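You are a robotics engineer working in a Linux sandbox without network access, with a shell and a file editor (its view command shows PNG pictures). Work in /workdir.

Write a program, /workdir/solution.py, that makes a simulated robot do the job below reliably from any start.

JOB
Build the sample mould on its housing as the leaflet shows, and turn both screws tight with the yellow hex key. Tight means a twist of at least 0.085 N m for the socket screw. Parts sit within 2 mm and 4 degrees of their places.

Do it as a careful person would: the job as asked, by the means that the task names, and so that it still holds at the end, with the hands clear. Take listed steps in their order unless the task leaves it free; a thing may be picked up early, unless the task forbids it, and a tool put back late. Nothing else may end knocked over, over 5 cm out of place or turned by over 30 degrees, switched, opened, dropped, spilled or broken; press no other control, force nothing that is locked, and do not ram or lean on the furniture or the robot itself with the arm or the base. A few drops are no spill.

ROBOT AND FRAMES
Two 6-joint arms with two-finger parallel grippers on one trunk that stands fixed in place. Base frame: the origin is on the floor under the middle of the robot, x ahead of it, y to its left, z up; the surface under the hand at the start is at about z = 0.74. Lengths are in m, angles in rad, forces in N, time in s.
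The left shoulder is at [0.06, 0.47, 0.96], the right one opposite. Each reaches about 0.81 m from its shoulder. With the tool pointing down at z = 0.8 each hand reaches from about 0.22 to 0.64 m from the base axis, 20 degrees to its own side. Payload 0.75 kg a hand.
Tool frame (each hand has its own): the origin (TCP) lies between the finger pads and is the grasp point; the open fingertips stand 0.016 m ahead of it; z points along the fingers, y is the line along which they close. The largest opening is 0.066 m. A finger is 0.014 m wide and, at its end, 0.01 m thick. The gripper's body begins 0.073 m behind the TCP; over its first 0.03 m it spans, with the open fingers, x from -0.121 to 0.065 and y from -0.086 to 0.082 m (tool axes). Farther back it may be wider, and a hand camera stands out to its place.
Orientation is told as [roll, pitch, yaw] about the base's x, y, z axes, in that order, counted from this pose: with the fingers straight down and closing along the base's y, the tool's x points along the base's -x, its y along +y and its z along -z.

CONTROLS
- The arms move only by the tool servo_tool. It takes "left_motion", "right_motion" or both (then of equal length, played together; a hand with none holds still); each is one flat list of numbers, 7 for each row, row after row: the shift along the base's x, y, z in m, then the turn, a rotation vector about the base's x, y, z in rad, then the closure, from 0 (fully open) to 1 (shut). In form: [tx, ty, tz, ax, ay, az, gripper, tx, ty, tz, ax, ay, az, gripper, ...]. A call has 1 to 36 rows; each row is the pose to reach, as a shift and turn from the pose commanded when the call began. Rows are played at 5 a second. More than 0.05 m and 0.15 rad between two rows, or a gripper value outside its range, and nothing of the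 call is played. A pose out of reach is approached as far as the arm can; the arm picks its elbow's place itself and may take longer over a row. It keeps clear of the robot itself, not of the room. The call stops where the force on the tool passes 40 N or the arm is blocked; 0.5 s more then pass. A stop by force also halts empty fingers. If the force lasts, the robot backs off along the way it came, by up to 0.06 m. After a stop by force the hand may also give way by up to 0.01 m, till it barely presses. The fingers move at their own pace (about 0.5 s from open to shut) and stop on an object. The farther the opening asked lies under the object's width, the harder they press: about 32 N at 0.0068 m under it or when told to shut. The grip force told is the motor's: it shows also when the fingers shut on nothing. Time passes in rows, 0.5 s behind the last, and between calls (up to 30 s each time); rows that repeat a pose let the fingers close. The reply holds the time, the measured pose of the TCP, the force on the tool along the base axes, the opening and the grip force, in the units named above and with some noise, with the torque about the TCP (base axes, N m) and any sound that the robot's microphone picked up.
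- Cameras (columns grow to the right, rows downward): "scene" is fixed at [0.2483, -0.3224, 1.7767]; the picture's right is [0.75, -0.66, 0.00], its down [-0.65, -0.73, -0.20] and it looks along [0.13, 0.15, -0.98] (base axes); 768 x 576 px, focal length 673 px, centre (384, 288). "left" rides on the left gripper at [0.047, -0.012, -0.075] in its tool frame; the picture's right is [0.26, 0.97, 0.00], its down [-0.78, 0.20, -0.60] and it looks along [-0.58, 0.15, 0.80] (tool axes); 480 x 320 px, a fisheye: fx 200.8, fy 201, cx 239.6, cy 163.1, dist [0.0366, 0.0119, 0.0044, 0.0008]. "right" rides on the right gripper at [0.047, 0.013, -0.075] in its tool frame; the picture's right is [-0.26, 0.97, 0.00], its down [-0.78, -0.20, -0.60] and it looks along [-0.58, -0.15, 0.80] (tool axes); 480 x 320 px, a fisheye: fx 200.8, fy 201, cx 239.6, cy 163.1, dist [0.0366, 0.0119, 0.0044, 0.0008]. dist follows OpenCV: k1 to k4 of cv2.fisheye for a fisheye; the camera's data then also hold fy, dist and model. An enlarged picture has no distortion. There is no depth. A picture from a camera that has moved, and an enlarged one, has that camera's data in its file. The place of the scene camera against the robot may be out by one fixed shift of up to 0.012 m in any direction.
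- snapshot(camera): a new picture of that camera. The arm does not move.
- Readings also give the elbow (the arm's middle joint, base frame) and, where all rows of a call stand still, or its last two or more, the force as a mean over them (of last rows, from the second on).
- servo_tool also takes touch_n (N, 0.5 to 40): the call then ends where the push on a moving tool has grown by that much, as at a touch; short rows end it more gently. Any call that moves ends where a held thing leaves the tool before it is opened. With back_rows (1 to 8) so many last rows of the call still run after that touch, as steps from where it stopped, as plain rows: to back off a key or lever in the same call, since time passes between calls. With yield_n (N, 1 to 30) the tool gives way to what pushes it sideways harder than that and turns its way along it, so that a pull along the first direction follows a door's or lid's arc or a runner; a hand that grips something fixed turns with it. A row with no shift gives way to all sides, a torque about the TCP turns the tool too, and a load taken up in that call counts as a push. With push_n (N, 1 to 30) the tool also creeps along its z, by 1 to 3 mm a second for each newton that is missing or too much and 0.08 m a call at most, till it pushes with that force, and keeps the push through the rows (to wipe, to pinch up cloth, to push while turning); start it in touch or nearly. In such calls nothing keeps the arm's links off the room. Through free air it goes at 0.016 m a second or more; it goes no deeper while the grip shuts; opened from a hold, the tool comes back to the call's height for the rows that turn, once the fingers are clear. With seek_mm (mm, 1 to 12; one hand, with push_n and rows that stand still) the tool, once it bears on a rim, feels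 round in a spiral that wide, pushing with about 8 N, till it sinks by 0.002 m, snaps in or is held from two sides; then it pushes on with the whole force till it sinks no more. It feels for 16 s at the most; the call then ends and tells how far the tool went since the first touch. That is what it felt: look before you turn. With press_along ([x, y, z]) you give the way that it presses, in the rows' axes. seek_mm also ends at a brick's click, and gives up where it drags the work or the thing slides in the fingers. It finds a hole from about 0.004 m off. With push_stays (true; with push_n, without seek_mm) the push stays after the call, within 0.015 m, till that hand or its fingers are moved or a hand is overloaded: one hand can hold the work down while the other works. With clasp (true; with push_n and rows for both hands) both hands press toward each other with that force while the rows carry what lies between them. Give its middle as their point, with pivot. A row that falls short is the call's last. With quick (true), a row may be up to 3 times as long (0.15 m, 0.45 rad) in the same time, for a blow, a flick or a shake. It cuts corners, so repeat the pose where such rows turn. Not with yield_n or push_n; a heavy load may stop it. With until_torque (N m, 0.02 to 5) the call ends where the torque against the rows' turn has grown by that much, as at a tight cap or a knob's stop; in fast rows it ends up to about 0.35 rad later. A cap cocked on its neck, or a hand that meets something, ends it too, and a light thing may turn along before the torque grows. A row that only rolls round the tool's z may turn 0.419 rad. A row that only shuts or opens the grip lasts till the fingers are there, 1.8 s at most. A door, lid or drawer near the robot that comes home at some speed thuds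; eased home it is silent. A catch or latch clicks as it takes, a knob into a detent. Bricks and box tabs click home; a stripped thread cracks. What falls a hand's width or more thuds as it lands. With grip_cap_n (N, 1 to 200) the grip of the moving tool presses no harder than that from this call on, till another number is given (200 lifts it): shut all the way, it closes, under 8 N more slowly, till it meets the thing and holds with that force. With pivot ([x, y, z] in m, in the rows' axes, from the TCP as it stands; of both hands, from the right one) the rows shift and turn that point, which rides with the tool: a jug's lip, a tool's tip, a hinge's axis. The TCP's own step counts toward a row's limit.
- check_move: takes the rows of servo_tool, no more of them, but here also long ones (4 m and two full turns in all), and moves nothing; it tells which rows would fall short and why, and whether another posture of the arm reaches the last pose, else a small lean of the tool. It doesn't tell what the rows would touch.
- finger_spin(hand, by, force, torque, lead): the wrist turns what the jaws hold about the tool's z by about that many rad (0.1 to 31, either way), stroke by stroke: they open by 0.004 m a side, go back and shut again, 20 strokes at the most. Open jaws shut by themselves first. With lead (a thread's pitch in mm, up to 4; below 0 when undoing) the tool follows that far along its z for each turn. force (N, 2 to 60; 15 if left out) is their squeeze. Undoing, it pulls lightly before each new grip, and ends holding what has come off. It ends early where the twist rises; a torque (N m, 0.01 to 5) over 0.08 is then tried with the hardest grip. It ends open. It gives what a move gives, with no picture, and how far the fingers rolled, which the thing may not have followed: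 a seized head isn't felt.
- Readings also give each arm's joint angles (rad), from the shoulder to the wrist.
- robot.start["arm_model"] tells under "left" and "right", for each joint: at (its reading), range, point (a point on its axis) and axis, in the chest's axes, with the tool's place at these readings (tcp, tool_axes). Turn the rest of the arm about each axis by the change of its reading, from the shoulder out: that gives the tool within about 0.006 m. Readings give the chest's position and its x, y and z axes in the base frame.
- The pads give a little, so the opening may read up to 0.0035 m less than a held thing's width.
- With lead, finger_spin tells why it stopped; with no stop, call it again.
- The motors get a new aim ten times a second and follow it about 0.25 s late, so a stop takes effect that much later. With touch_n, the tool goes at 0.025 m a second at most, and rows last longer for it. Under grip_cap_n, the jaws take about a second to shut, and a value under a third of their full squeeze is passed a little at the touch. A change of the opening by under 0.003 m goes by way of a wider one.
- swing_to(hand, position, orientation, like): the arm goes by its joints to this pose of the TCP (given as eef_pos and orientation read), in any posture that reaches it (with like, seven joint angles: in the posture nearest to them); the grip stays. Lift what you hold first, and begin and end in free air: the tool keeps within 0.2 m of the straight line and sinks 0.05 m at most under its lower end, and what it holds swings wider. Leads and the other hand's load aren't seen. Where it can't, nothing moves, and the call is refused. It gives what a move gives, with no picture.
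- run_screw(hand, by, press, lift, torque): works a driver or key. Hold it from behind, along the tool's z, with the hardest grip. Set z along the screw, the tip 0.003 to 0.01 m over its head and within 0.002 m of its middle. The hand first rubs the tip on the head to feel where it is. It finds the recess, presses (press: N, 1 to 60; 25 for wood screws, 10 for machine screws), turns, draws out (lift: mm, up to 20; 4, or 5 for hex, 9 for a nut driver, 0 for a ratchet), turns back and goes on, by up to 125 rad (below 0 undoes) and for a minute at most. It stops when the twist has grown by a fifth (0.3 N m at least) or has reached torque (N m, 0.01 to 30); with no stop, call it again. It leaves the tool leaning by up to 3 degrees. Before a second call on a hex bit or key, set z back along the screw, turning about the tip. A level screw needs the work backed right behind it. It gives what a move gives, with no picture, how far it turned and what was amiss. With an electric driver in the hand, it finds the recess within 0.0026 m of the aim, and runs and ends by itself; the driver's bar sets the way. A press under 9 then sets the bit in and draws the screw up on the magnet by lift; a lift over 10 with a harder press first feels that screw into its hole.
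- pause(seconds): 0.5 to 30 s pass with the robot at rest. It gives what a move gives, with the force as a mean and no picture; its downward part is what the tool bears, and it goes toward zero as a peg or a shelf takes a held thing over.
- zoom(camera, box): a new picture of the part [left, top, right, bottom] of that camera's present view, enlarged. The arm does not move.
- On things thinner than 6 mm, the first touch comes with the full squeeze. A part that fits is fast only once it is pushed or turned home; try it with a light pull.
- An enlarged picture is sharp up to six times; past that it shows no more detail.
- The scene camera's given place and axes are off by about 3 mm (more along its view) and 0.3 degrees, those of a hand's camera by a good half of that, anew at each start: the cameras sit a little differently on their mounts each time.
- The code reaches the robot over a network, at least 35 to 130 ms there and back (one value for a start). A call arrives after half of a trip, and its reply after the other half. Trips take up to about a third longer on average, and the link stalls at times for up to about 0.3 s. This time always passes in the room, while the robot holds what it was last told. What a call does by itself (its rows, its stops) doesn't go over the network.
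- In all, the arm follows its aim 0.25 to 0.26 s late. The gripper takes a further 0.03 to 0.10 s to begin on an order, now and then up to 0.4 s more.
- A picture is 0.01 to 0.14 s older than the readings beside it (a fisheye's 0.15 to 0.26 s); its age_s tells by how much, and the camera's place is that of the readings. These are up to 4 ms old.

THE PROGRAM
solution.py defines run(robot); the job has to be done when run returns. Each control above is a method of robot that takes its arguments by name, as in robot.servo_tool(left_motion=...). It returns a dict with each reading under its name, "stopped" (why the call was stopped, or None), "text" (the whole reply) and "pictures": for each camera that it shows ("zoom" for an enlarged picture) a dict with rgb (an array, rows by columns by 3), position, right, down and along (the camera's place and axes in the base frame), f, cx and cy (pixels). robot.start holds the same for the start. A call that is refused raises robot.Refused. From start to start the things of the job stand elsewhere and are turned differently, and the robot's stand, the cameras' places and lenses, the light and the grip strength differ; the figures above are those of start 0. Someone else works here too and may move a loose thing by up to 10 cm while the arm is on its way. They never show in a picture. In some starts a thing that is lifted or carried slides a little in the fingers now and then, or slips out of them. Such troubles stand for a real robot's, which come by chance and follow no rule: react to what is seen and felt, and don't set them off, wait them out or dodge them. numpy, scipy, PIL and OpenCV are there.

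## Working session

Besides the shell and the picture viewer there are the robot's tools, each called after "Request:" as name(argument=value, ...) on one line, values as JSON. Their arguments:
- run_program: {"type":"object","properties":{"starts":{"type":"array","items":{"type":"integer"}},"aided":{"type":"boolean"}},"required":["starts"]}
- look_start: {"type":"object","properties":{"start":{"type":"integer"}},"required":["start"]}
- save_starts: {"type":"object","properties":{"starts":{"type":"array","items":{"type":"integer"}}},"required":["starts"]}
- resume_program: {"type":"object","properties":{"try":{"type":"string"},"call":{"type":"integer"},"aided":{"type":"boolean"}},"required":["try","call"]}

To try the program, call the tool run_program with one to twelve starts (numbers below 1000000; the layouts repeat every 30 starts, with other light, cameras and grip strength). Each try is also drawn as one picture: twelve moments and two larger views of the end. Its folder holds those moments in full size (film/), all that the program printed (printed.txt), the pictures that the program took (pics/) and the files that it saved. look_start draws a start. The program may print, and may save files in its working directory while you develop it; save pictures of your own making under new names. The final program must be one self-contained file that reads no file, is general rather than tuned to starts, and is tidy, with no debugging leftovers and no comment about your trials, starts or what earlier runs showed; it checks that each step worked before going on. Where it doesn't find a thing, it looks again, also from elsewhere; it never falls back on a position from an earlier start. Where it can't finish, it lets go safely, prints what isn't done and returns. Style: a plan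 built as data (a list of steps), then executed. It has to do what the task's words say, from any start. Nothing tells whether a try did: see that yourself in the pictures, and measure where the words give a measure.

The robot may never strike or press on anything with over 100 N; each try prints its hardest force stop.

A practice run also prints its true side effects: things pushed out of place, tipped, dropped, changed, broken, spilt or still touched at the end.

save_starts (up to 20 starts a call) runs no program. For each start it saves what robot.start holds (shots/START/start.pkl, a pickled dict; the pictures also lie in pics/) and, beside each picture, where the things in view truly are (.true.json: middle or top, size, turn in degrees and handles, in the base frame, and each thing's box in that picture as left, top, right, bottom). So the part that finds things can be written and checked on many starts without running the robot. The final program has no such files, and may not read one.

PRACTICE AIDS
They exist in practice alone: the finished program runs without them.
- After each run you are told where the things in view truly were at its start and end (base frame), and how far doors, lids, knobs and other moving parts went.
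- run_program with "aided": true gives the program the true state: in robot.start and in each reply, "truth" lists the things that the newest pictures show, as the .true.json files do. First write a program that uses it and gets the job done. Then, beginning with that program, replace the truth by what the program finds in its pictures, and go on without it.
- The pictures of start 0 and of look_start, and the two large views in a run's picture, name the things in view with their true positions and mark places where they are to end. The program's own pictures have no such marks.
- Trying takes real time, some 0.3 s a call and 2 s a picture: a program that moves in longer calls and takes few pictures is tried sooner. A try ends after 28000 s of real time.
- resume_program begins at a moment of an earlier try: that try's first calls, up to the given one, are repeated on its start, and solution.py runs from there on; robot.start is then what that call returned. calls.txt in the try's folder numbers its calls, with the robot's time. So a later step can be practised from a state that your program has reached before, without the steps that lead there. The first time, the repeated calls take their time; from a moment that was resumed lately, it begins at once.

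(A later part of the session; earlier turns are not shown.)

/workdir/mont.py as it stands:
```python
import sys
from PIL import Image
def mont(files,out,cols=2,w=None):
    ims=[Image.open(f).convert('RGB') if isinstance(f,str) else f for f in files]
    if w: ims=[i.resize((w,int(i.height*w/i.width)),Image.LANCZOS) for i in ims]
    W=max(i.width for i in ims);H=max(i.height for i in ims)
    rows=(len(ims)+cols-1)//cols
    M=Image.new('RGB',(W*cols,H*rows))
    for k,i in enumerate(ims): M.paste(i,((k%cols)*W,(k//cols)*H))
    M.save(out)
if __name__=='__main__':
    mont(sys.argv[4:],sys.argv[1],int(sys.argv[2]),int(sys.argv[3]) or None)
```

View /workdir/v/a.png

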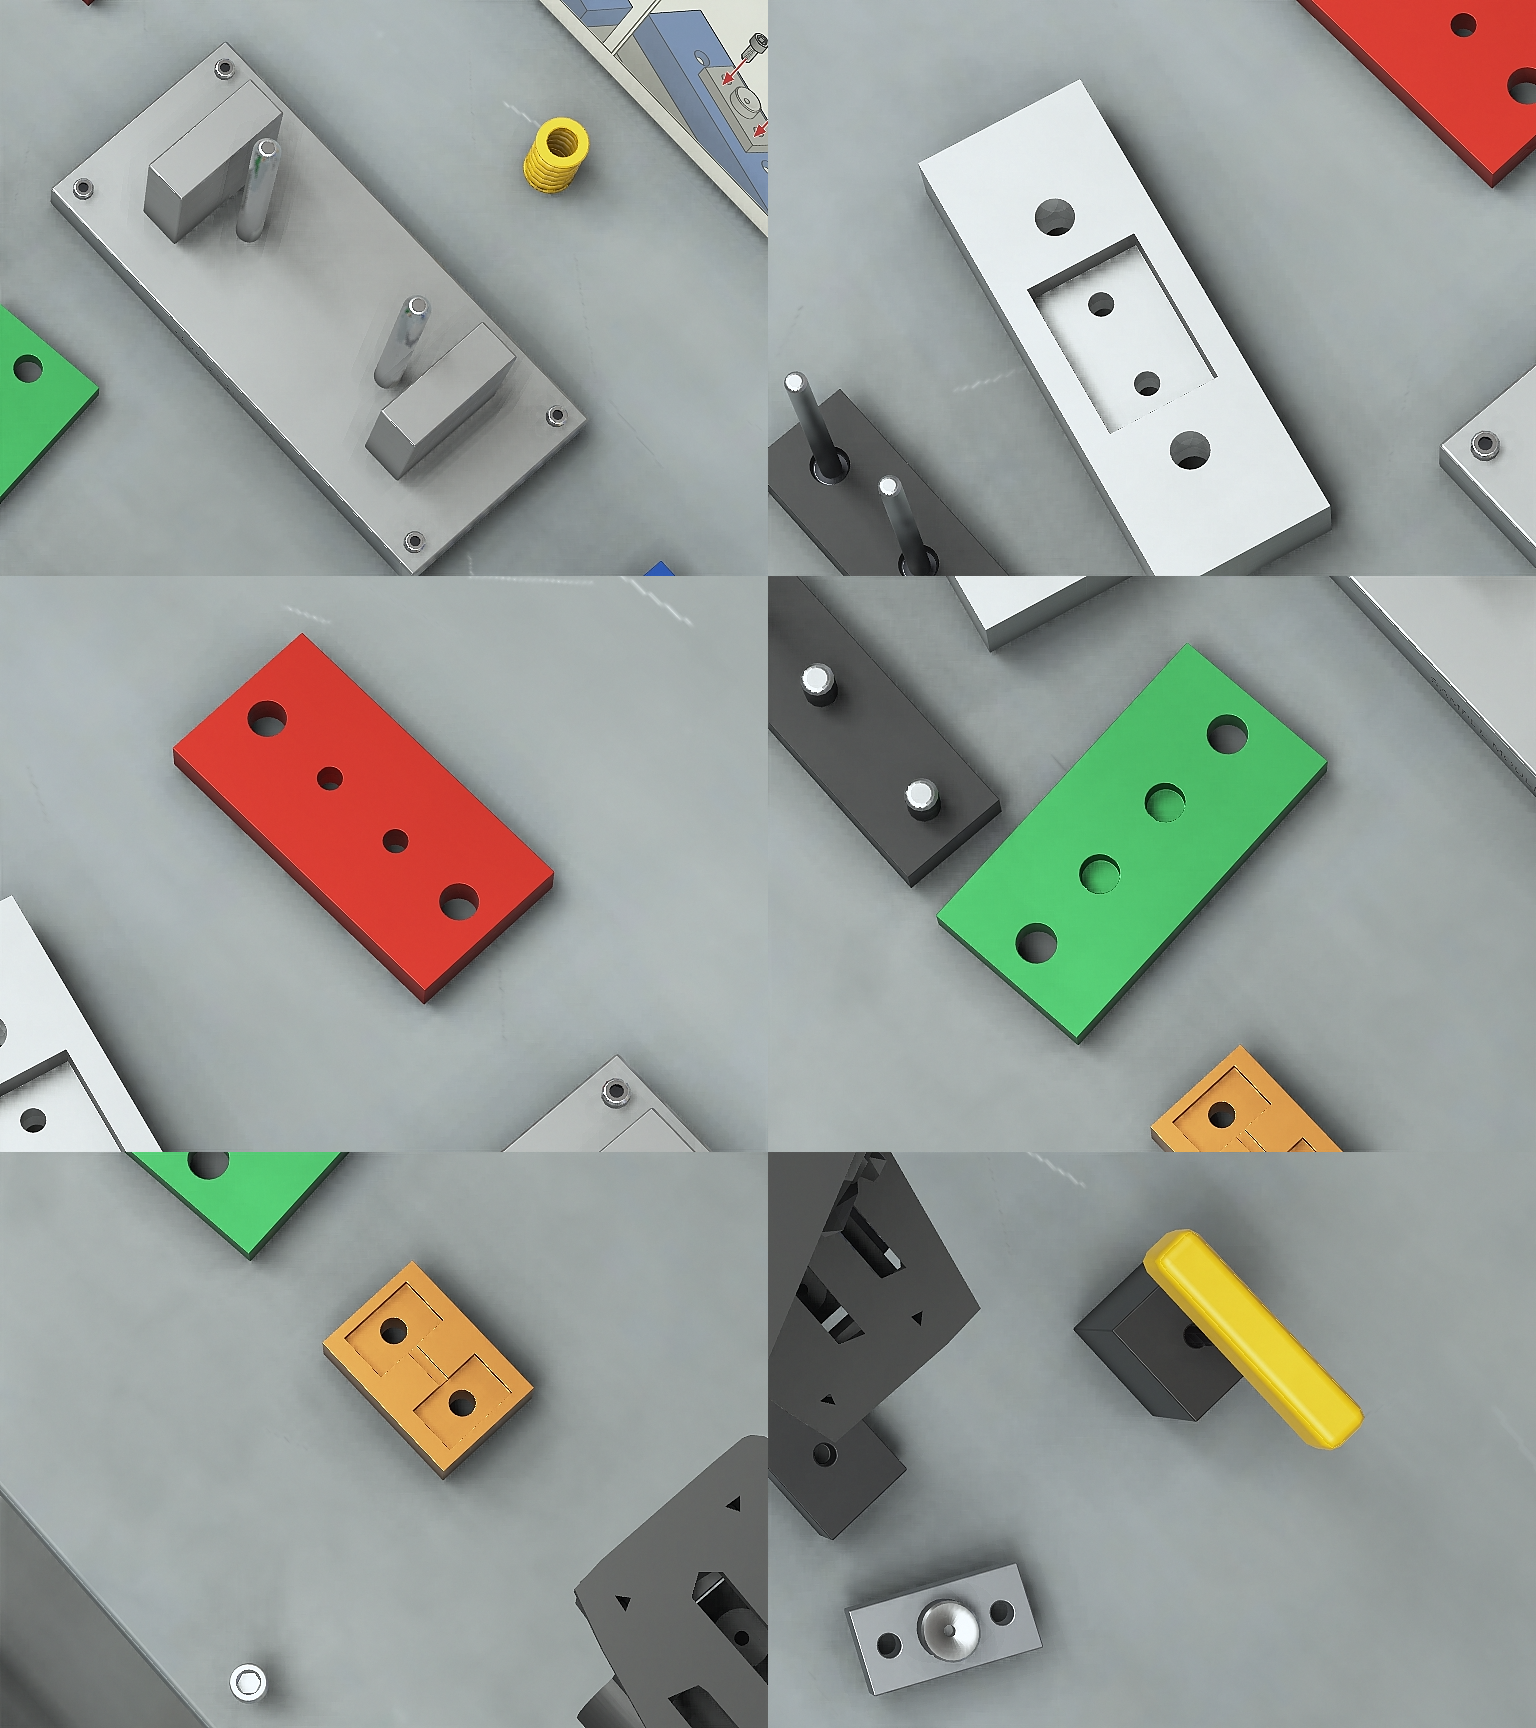

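View /workdir/v/b.png

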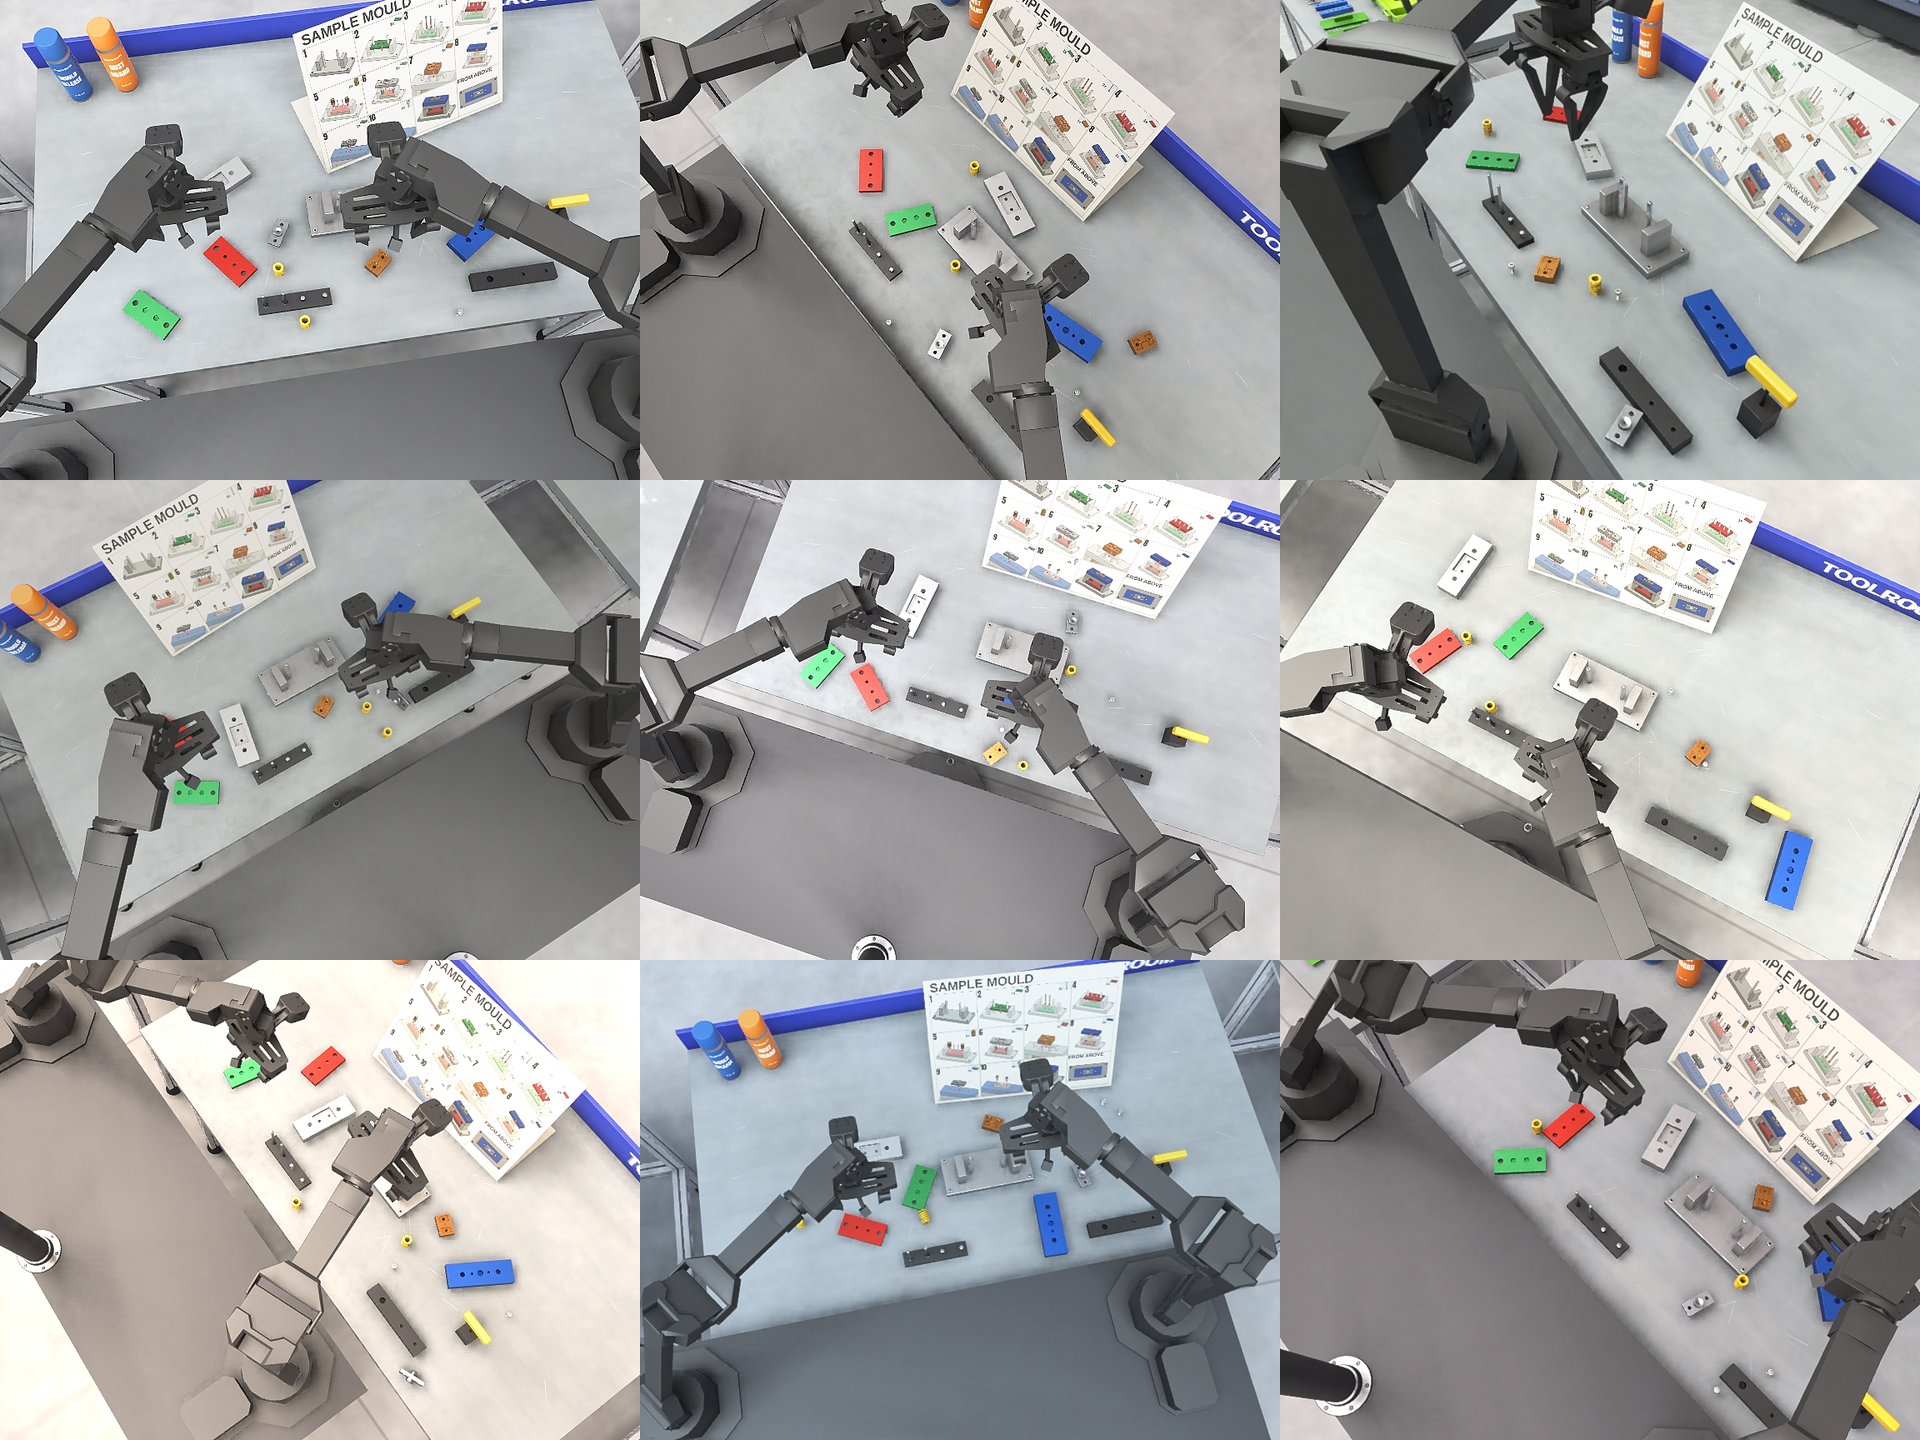

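```bash
cd /workdir; cat > tab.py <<'EOF'
import json, pickle, numpy as np
from collections import defaultdict
T=defaultdict(list)
for s in range(20):
    th={}
    for c in ('scene','left','right'):
        for t in json.load(open(f'shots/{s}/pics/000_{c}.true.json'))['things']:
            th[(t['name'],tuple(t['centre']))]=t
    for (n,c),t in th.items(): T[n].append((s,t))
    p=pickle.load(open(f'shots/{s}/start.pkl','rb'))
    sc=p['pictures']['scene']
    print(s,len(th),np.round(sc['position'],2),np.round(sc['along'],2),round(sc['f']),p['chest position'],p['chest axes'][0], np.round(p['left_eef_pos'],2),np.round(p['right_eef_pos'],2), p['pictures']['left']['f'], np.round(p['arm_model']['left']['point'][1],3))
for n in T:
    print(n)
    print(' | '.join(f"{s}:{t['centre'][0]:.3f},{t['centre'][1]:.3f},{t['centre'][2]:.3f} y{t['yaw']:.0f}"+(f" T{t['tilt']}" if t['tilt'] else '') for s,t in T[n]))
    print(set(tuple(t['size']) for s,t in T[n]))
EOF
python3 tab.py
```

```text
0 13 [ 0.25 -0.32  1.78] [ 0.13  0.15 -0.98] 673 [-0.0, -0.0002, 0.9601] [1.0, 0.0, 0.0] [0.29 0.   1.04] [ 0.35 -0.35  1.03] 200.8 [0.06 0.47 0.  ]
1 13 [0.05 0.05 1.83] [ 0.35 -0.05 -0.94] 700 [-0.0001, -0.0003, 0.96] [1.0, -0.0002, 0.0] [0.4 0.2 1. ] [ 0.34 -0.1   1.03] 200.8 [0.06 0.47 0.  ]
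2 14 [ 0.19 -0.12  1.82] [ 0.2   0.24 -0.95] 657 [0.0001, 0.0001, 0.9599] [1.0, 0.0, 0.0] [0.44 0.35 1.04] [ 0.35 -0.07  1.  ] 200.8 [0.06 0.47 0.  ]
3 13 [ 0.03 -0.78  1.44] [ 0.41  0.59 -0.69] 692 [0.0001, 0.0001, 0.9598] [1.0, -0.0002, 0.0] [0.29 0.05 1.07] [ 0.32 -0.27  1.08] 200.8 [0.06 0.47 0.  ]
4 13 [0.16 0.1  1.78] [ 0.21 -0.12 -0.97] 554 [-0.0, -0.0001, 0.96] [1.0, -0.0002, 0.0] [0.35 0.24 1.09] [ 0.33 -0.12  1.  ] 200.8 [0.06 0.47 0.  ]
5 13 [ 0.2  -0.04  1.86] [ 0.08  0.03 -1.  ] 597 [-0.0, 0.0001, 0.96] [1.0, -0.0002, 0.0] [0.38 0.18 1.  ] [ 0.33 -0.12  1.  ] 200.8 [0.06 0.47 0.  ]
6 13 [ 0.26 -0.23  1.89] [ 0.2   0.1  -0.98] 691 [0.0, -0.0001, 0.96] [1.0, -0.0002, 0.0] [0.33 0.13 1.04] [ 0.32 -0.14  1.  ] 200.8 [0.06 0.47 0.  ]
7 13 [ 0.08 -0.6   2.13] [ 0.18  0.25 -0.95] 791 [-0.0, -0.0, 0.96] [1.0, 0.0, 0.0] [0.35 0.02 0.99] [ 0.38 -0.33  1.1 ] 200.8 [0.06 0.47 0.  ]
8 13 [-0.06 -0.05  2.15] [ 0.3  -0.06 -0.95] 791 [0.0, -0.0001, 0.96] [1.0, -0.0002, 0.0] [0.35 0.07 0.99] [ 0.33 -0.26  1.11] 200.8 [0.06 0.47 0.  ]
9 14 [ 0.03 -0.32  1.78] [ 0.25  0.28 -0.93] 709 [-0.0002, 0.0, 0.96] [1.0, 0.0, 0.0] [0.35 0.03 0.99] [ 0.39 -0.39  1.03] 200.8 [0.06 0.47 0.  ]
10 13 [ 0.07 -0.34  1.78] [ 0.31  0.24 -0.92] 695 [-0.0001, 0.0, 0.96] [1.0, -0.0002, 0.0] [0.35 0.07 1.  ] [ 0.35 -0.23  1.07] 200.8 [0.06 0.47 0.  ]
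11 13 [0.1  0.02 1.83] [ 0.32 -0.1  -0.94] 661 [-0.0001, -0.0, 0.9601] [1.0, -0.0002, 0.0] [0.36 0.22 1.06] [ 0.38 -0.17  1.  ] 200.8 [0.06 0.47 0.  ]
12 13 [ 0.15 -0.23  1.77] [ 0.23  0.21 -0.95] 693 [-0.0001, -0.0, 0.9602] [1.0, 0.0, 0.0] [0.37 0.2  1.02] [ 0.33 -0.11  1.  ] 200.8 [0.06 0.47 0.  ]
13 12 [-0.11  0.03  2.06] [ 0.39 -0.09 -0.92] 791 [-0.0001, -0.0, 0.9598] [1.0, 0.0, 0.0] [0.32 0.14 1.05] [ 0.32 -0.15  1.05] 200.8 [0.06 0.47 0.  ]
14 12 [0.31 0.93 1.72] [ 0.09 -0.73 -0.67] 791 [-0.0001, -0.0001, 0.9599] [1.0, 0.0, 0.0] [0.33 0.14 1.05] [ 0.34 -0.09  1.  ] 200.8 [0.06 0.47 0.  ]
15 14 [ 0.19 -0.84  1.5 ] [ 0.21  0.73 -0.64] 718 [-0.0, 0.0002, 0.9599] [1.0, -0.0002, 0.0] [0.26 0.12 1.07] [ 0.38 -0.17  1.  ] 200.8 [0.06 0.47 0.  ]
16 13 [ 0.17 -0.12  1.85] [ 0.18  0.02 -0.98] 642 [0.0, -0.0, 0.9601] [1.0, 0.0, 0.0] [0.35 0.05 0.99] [ 0.35 -0.29  1.06] 200.8 [0.06 0.47 0.  ]
17 13 [ 0.08 -0.3   2.16] [ 0.26  0.16 -0.95] 791 [0.0, -0.0002, 0.9599] [1.0, -0.0002, 0.0] [0.34 0.11 1.02] [ 0.35 -0.23  1.06] 200.8 [0.06 0.47 0.  ]
18 11 [ 0.12 -0.17  1.83] [ 0.18  0.08 -0.98] 524 [0.0, -0.0001, 0.9601] [1.0, 0.0, 0.0] [0.34 0.1  1.  ] [ 0.33 -0.14  1.06] 200.8 [0.06 0.47 0.  ]
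19 13 [ 0.14 -0.28  1.82] [ 0.22  0.13 -0.97] 685 [0.0001, -0.0002, 0.9601] [1.0, -0.0002, 0.0] [0.28 0.06 1.06] [ 0.44 -0.34  1.04] 200.8 [0.06 0.47 0.  ]
ejector plate
0:0.416,-0.101,0.745 y-173 | 1:0.346,0.322,0.745 y-133 | 2:0.380,0.257,0.745 y-25 | 3:0.391,0.129,0.745 y139 | 4:0.367,0.298,0.745 y-120 | 5:0.330,0.327,0.745 y-22 | 6:0.573,0.119,0.745 y-17 | 7:0.381,0.148,0.745 y171 | 8:0.438,-0.043,0.745 y-29 | 9:0.260,0.152,0.745 y140 | 10:0.548,-0.024,0.745 y152 | 11:0.435,0.275,0.745 y180 | 12:0.320,-0.055,0.745 y-91 | 13:0.336,0.226,0.745 y-95 | 14:0.412,0.234,0.745 y-87 | 15:0.331,0.138,0.745 y-138 | 16:0.273,-0.018,0.745 y-103 | 17:0.422,0.110,0.745 y165 | 18:0.381,0.258,0.745 y128 | 19:0.450,-0.041,0.745 y36
{(0.1, 0.05, 0.01)}
retainer plate
0:0.592,0.051,0.745 y-87 | 1:0.429,0.164,0.745 y-141 | 2:0.386,0.403,0.745 y-129 | 3:0.605,0.188,0.745 y-52 | 4:0.520,0.287,0.745 y33 | 5:0.316,0.207,0.745 y-132 | 6:0.463,0.258,0.745 y-24 | 7:0.538,0.056,0.745 y8 | 8:0.366,0.097,0.745 y63 | 9:0.385,0.149,0.745 y-178 | 10:0.358,0.088,0.745 y-125 | 11:0.673,0.263,0.745 y-90 | 12:0.463,0.381,0.745 y-167 | 13:0.468,0.239,0.745 y65 | 14:0.497,-0.033,0.745 y37 | 15:0.320,0.306,0.745 y39 | 16:0.421,-0.040,0.745 y-163 | 17:0.541,0.117,0.745 y100 | 18:0.462,0.107,0.745 y68 | 19:0.323,0.106,0.745 y49
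{(0.1, 0.05, 0.01)}
core plate
0:0.462,0.029,0.750 y-102 | 1:0.595,0.175,0.750 y119 | 2:0.559,0.147,0.750 y75 | 3:0.564,0.032,0.750 y70 | 4:0.434,0.153,0.750 y171 | 5:0.526,0.165,0.750 y-7 | 6:0.657,0.297,0.750 y176 | 7:0.459,-0.060,0.750 y175 | 8:0.542,0.052,0.750 y89 | 9:0.509,-0.009,0.750 y18 | 10:0.653,0.117,0.750 y-174 | 11:0.599,0.148,0.750 y-172 | 12:0.550,0.138,0.750 y135 | 13:0.568,0.067,0.750 y43 | 14:0.595,0.219,0.750 y49 | 15:0.477,0.119,0.750 y-177 | 16:0.535,0.067,0.750 y-25 | 17:0.449,-0.113,0.750 y-86 | 18:0.594,0.224,0.750 y29 | 19:0.507,0.101,0.750 y-130
{(0.14, 0.05, 0.02)}
core insert
0:0.384,-0.186,0.748 y-89 | 1:0.382,-0.122,0.748 y-49 | 2:0.563,-0.239,0.748 y163 | 3:0.329,-0.195,0.748 y43 | 4:0.399,-0.049,0.748 y119 | 5:0.261,-0.110,0.748 y145 | 6:0.521,-0.325,0.748 y-14 | 7:0.526,-0.421,0.748 y-114 | 8:0.558,-0.238,0.748 y-118 | 9:0.550,-0.222,0.748 y-148 | 10:0.481,-0.443,0.748 y-104 | 11:0.352,-0.102,0.748 y-45 | 12:0.590,-0.162,0.748 y-8 | 13:0.266,-0.136,0.748 y144 | 14:0.409,-0.243,0.748 y1 | 15:0.602,-0.268,0.748 y30 | 16:0.387,-0.160,0.748 y105 | 17:0.544,-0.497,0.748 y130 | 18:0.497,0.002,0.748 y-14 | 19:0.394,-0.357,0.748 y133
{(0.046, 0.032, 0.016)}
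cavity plate
0:0.550,-0.375,0.750 y-91 | 1:0.419,-0.335,0.750 y124 | 2:0.463,-0.124,0.750 y103 | 3:0.477,-0.447,0.750 y-103 | 4:0.508,-0.304,0.750 y-64 | 5:0.374,-0.160,0.750 y-87 | 6:0.394,-0.578,0.750 y7 | 7:0.519,-0.548,0.750 y149 | 8:0.295,-0.311,0.750 y-3 | 9:0.518,-0.413,0.750 y50 | 10:0.352,-0.452,0.750 y115 | 11:0.416,-0.211,0.750 y-155 | 12:0.470,-0.293,0.750 y-123 | 13:0.361,-0.202,0.750 y-68 | 14:0.594,-0.293,0.750 y154 | 15:0.555,-0.421,0.750 y-38 | 16:0.610,-0.461,0.750 y179 | 17:0.648,-0.344,0.750 y44 | 18:0.530,-0.363,0.750 y96 | 19:0.347,-0.261,0.750 y174
{(0.14, 0.05, 0.02)}
sprue bush
0:0.357,-0.547,0.753 y-26 | 1:0.470,0.063,0.753 y-29 | 2:0.259,0.015,0.753 y-158 | 3:0.268,-0.494,0.753 y-156 | 4:0.326,-0.212,0.752 y-168 T54 | 5:0.603,-0.187,0.753 y-168 | 6:0.390,-0.140,0.753 y97 | 7:0.272,-0.633,0.753 y-67 T90 | 8:0.392,-0.407,0.753 y10 | 9:0.311,-0.279,0.753 y-14 | 10:0.298,-0.222,0.753 y-5 | 11:0.566,-0.396,0.753 y79 | 12:0.378,-0.176,0.753 y-163 | 13:0.618,-0.237,0.753 y-63 | 14:0.473,-0.127,0.753 y-66 | 15:0.443,-0.129,0.754 y-50 T24 | 16:0.303,-0.333,0.753 y120 | 17:0.318,-0.423,0.753 y-132 | 18:0.352,-0.527,0.754 y-64 T26 | 19:0.592,-0.537,0.753 y124
{(0.054, 0.026, 0.026)}
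ejector pin
0:0.380,0.055,0.780 y-90 | 0:0.380,0.018,0.780 y-90 | 1:0.330,0.105,0.780 y-90 | 1:0.330,0.068,0.780 y-90 | 2:0.280,0.305,0.780 y-90 | 2:0.280,0.268,0.780 y-90 | 3:0.330,0.005,0.780 y-90 | 3:0.330,-0.032,0.780 y-90 | 4:0.330,0.155,0.780 y-90 | 4:0.330,0.118,0.780 y-90 | 5:0.330,0.105,0.780 y-90 | 5:0.330,0.068,0.780 y-90 | 6:0.380,0.105,0.780 y-90 | 6:0.380,0.068,0.780 y-90 | 7:0.330,-0.045,0.780 y-90 | 7:0.330,-0.082,0.780 y-90 | 8:0.280,0.005,0.780 y-90 | 8:0.280,-0.032,0.780 y-90 | 9:0.280,0.005,0.780 y-90 | 9:0.280,-0.032,0.780 y-90 | 10:0.280,0.005,0.780 y-90 | 10:0.280,-0.032,0.780 y-90 | 11:0.380,0.105,0.780 y-90 | 11:0.380,0.068,0.780 y-90 | 12:0.330,0.155,0.780 y-90 | 12:0.330,0.118,0.780 y-90 | 13:0.330,0.055,0.780 y-90 | 13:0.330,0.018,0.780 y-90 | 14:0.430,0.105,0.780 y-90 | 14:0.430,0.068,0.780 y-90 | 15:0.330,0.055,0.780 y-90 | 15:0.330,0.018,0.780 y-90 | 16:0.330,0.005,0.780 y-90 | 16:0.330,-0.032,0.780 y-90 | 17:0.380,0.005,0.780 y-90 | 17:0.380,-0.032,0.780 y-90 | 18:0.330,0.055,0.780 y-90 | 18:0.330,0.018,0.780 y-90 | 19:0.330,0.005,0.780 y-90 | 19:0.330,-0.032,0.780 y-90
{(0.01, 0.01, 0.071)}
return spring
0:0.657,-0.167,0.754 y146 | 0:0.405,-0.381,0.754 y110 | 1:0.286,0.036,0.754 y99 | 1:0.395,0.072,0.754 y45 | 2:0.384,0.115,0.754 y9 | 2:0.558,0.257,0.754 y-166 | 3:0.430,0.231,0.754 y92 | 3:0.372,-0.271,0.754 y146 | 4:0.271,-0.143,0.754 y76 | 4:0.346,-0.133,0.754 y-167 | 5:0.493,-0.216,0.754 y160 | 5:0.255,-0.177,0.754 y146 | 6:0.410,0.091,0.754 y-8 | 6:0.517,0.209,0.754 y-143 | 7:0.435,-0.402,0.754 y164 | 7:0.289,-0.194,0.754 y110 | 8:0.406,0.231,0.754 y150 | 8:0.367,-0.042,0.750 y102 T90 | 9:0.331,0.183,0.754 y50 | 9:0.396,-0.304,0.754 y-164 | 10:0.566,0.049,0.754 y-105 | 10:0.333,0.174,0.754 y-155 | 11:0.478,-0.124,0.754 y94 | 11:0.429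,-0.082,0.754 y142 | 12:0.312,-0.134,0.750 y-6 T90 | 12:0.444,0.172,0.754 y5 | 13:0.334,0.217,0.764 y-135 | 13:0.599,-0.159,0.754 y-139 | 14:0.581,0.041,0.754 y13 | 14:0.346,0.207,0.754 y100 | 15:0.588,0.104,0.754 y179 | 15:0.320,0.274,0.764 y-69 | 16:0.401,-0.389,0.754 y8 | 16:0.397,-0.097,0.750 y-161 T90 | 17:0.567,-0.013,0.754 y-51 | 17:0.372,0.218,0.754 y101 | 18:0.346,0.145,0.754 y113 | 18:0.240,-0.335,0.754 y-42 | 19:0.296,-0.031,0.754 y6 | 19:0.412,0.213,0.754 y133
{(0.02, 0.02, 0.029)}
socket screw
0:0.295,-0.217,0.750 y-8 | 0:0.315,-0.311,0.750 y170 | 1:0.497,-0.236,0.750 y-119 | 1:0.260,-0.254,0.750 y-127 | 2:0.210,0.112,0.750 y47 | 2:0.399,-0.223,0.750 y110 | 3:0.280,-0.163,0.750 y79 | 3:0.392,-0.306,0.750 y-14 | 4:0.412,-0.321,0.750 y95 | 4:0.366,-0.177,0.750 y-109 | 5:0.316,-0.109,0.750 y-154 | 5:0.459,-0.324,0.750 y80 | 6:0.609,-0.220,0.750 y97 | 6:0.504,-0.347,0.750 y-53 | 7:0.379,-0.431,0.750 y111 | 7:0.513,-0.651,0.750 y-168 | 8:0.528,-0.535,0.750 y-107 | 8:0.561,-0.503,0.750 y-175 | 9:0.228,-0.401,0.750 y-76 | 9:0.316,-0.443,0.750 y-17 | 10:0.547,-0.477,0.750 y-11 | 10:0.474,-0.339,0.750 y99 | 11:0.609,-0.397,0.750 y73 | 11:0.441,-0.526,0.750 y50 | 12:0.292,-0.388,0.750 y17 | 12:0.242,-0.212,0.750 y-154 | 13:0.271,-0.446,0.750 y-26 | 13:0.380,-0.301,0.750 y152 | 14:0.671,-0.490,0.750 y74 | 14:0.364,-0.507,0.750 y144 | 15:0.509,-0.296,0.750 y-136 | 15:0.442,-0.274,0.750 y-106 | 16:0.519,-0.318,0.750 y-108 | 16:0.356,-0.320,0.750 y6 | 17:0.391,-0.462,0.750 y-22 | 17:0.493,-0.366,0.750 y-17 | 18:0.238,-0.193,0.750 y98 | 19:0.373,-0.596,0.750 y-107
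{(0.01, 0.01, 0.02)}
t-handle hex key
0:0.470,-0.530,0.796 y-90 | 1:0.420,-0.480,0.796 y-90 | 2:0.370,-0.280,0.796 y-90 | 3:0.420,-0.580,0.796 y-90 | 4:0.420,-0.430,0.796 y-90 | 5:0.420,-0.480,0.796 y-90 | 6:0.470,-0.480,0.796 y-90 | 7:0.420,-0.630,0.796 y-90 | 8:0.370,-0.580,0.796 y-90 | 9:0.370,-0.580,0.796 y-90 | 10:0.370,-0.580,0.796 y-90 | 11:0.470,-0.480,0.796 y-90 | 12:0.420,-0.430,0.796 y-90 | 15:0.420,-0.530,0.796 y-90 | 16:0.420,-0.580,0.796 y-90 | 17:0.470,-0.580,0.796 y-90 | 19:0.420,-0.580,0.796 y-90
{(0.072, 0.016, 0.104)}
leaflet
2:0.743,0.230,0.873 y-88 | 9:0.720,-0.093,0.873 y-94 | 15:0.755,-0.112,0.873 y-89 | 19:0.771,-0.145,0.873 y-80
{(0.42, 0.193, 0.265)}
```

```bash
cd /workdir; python3 mont.py v/b.png 3 640 shots/{10,11,12,13,14,15,16,17,18,19}/pics/000_scene.png
```

```text
(no output)
```

View /workdir/v/b.png

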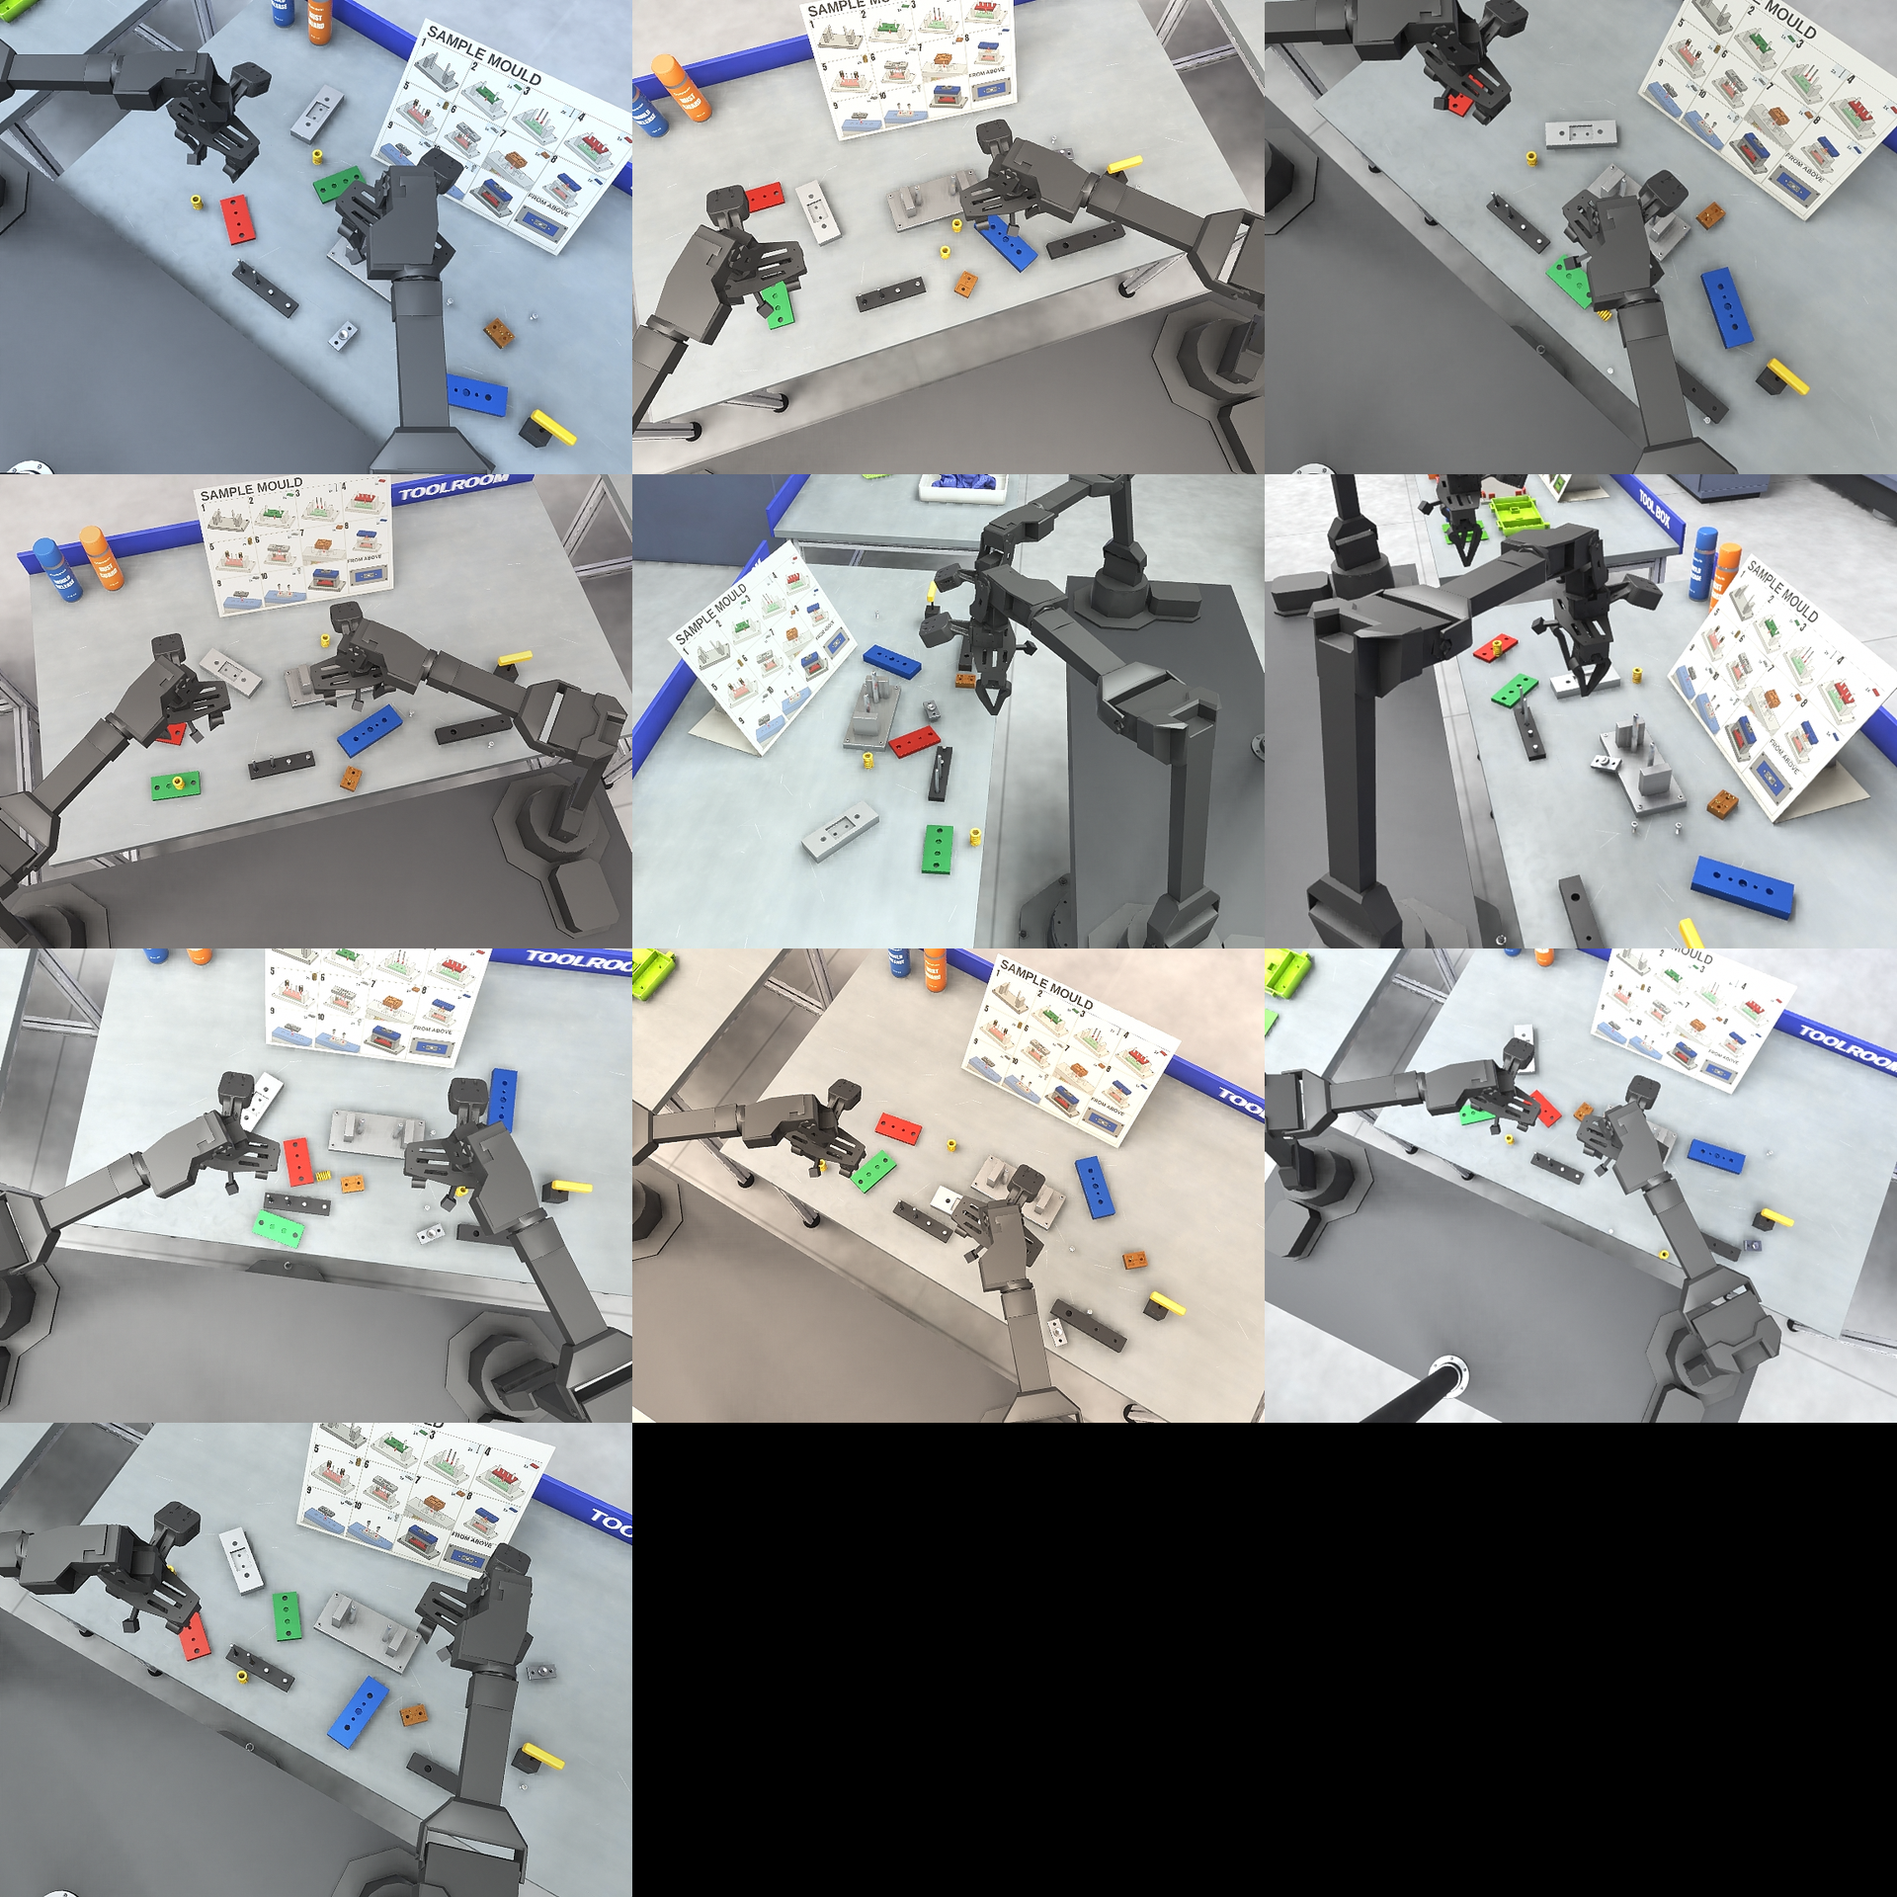

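```bash
cd /workdir; cat > meas.py <<'EOF'
import numpy as np, json, cv2
from PIL import Image
def load(p):
    j=json.load(open(p+'.json')); j['rgb']=np.array(Image.open(p+'.png').convert('RGB')); return j
def ray(c,u,v):
    return np.array(c['along'])+np.array(c['right'])*(u-c['cx'])/c['f']+np.array(c['down'])*(v-c['cy'])/c['f']
def onz(c,u,v,z):
    r=ray(c,u,v); p=np.array(c['position']); return p+r*(z-p[2])/r[2]
def proj(c,X):
    d=np.asarray(X)-np.array(c['position']); z=d@np.array(c['along'])
    return np.stack([c['cx']+c['f']*(d@np.array(c['right']))/z,c['cy']+c['f']*(d@np.array(c['down']))/z],-1)
def ortho(c,ctr,yaw,z,hx,hy,res=1e-4):
    a=np.radians(yaw); ex=np.array([np.cos(a),np.sin(a),0]); ey=np.array([-np.sin(a),np.cos(a),0])
    xs=np.arange(-hx,hx,res); ys=np.arange(hy,-hy,-res)
    X=np.array([ctr[0],ctr[1],z])+xs[None,:,None]*ex+ys[:,None,None]*ey
    uv=proj(c,X).astype(np.float32)
    return cv2.remap(c['rgb'],uv[...,0],uv[...,1],cv2.INTER_CUBIC)
if __name__=='__main__':
    P='runs/002_start0/pics/'
    c=load(P+'012_zoom')
    for z in (0.75,0.752,0.755):
        q=[onz(c,*p,z) for p in [(226,42),(52,189),(415,573),(587,418)]]
        print(z,np.round(np.mean(q,0),4),[round(np.linalg.norm(q[i]-q[(i+1)%4]),4) for i in range(4)],np.degrees(np.arctan2(*(q[3]-q[0])[[1,0]])))
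    print('posts',onz(c,251,228,.752),onz(c,390,373,.752), [np.round(onz(c,267,148,z),4) for z in (.82,.83,.84,.85)])
    for s in range(20):
        pass
EOF
python3 meas.py
cat > hs.py <<'EOF'
from meas import *
from mont import mont
ims=[]
for s in range(20):
    c=load(f'shots/{s}/pics/000_scene')
    th=[t for k in ('scene','left','right') for t in json.load(open(f'shots/{s}/pics/000_{k}.true.json'))['things'] if t['name']=='ejector pin']
    p=max(th,key=lambda t:t['centre'][1])['centre']
    ctr=(p[0]+0.14,p[1]-0.185)
    im=ortho(c,ctr,-90,0.752,0.15,0.1,res=0.0008).copy()
    cv2.drawMarker(im,(im.shape[1]//2,im.shape[0]//2),(255,0,0)); cv2.putText(im,f'{s} {ctr[0]:.2f} {ctr[1]:.3f} R{np.hypot(ctr[0]-.06,ctr[1]+.47):.3f} L{np.hypot(ctr[0]-.06,ctr[1]-.47):.3f}',(5,20),0,0.6,(255,0,0),2)
    ims.append(Image.fromarray(im))
mont(ims,'v/a.png',4)
EOF
python3 hs.py
```

```text
0.75 [ 0.5449 -0.157   0.75  ] [np.float64(0.0885), np.float64(0.1982), np.float64(0.0876), np.float64(0.1976)] -89.92654012553842
0.752 [ 0.5443 -0.1573  0.752 ] [np.float64(0.0884), np.float64(0.1978), np.float64(0.0875), np.float64(0.1972)] -89.92654012553844
0.755 [ 0.5434 -0.1578  0.755 ] [np.float64(0.0881), np.float64(0.1972), np.float64(0.0872), np.float64(0.1966)] -89.92654012553844
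posts [ 0.54526927 -0.11934729  0.752     ] [ 0.54576041 -0.19495212  0.752     ] [array([ 0.5497, -0.1148,  0.82  ]), array([ 0.5465, -0.117 ,  0.83  ]), array([ 0.5434, -0.1192,  0.84  ]), array([ 0.5402, -0.1213,  0.85  ])]
```

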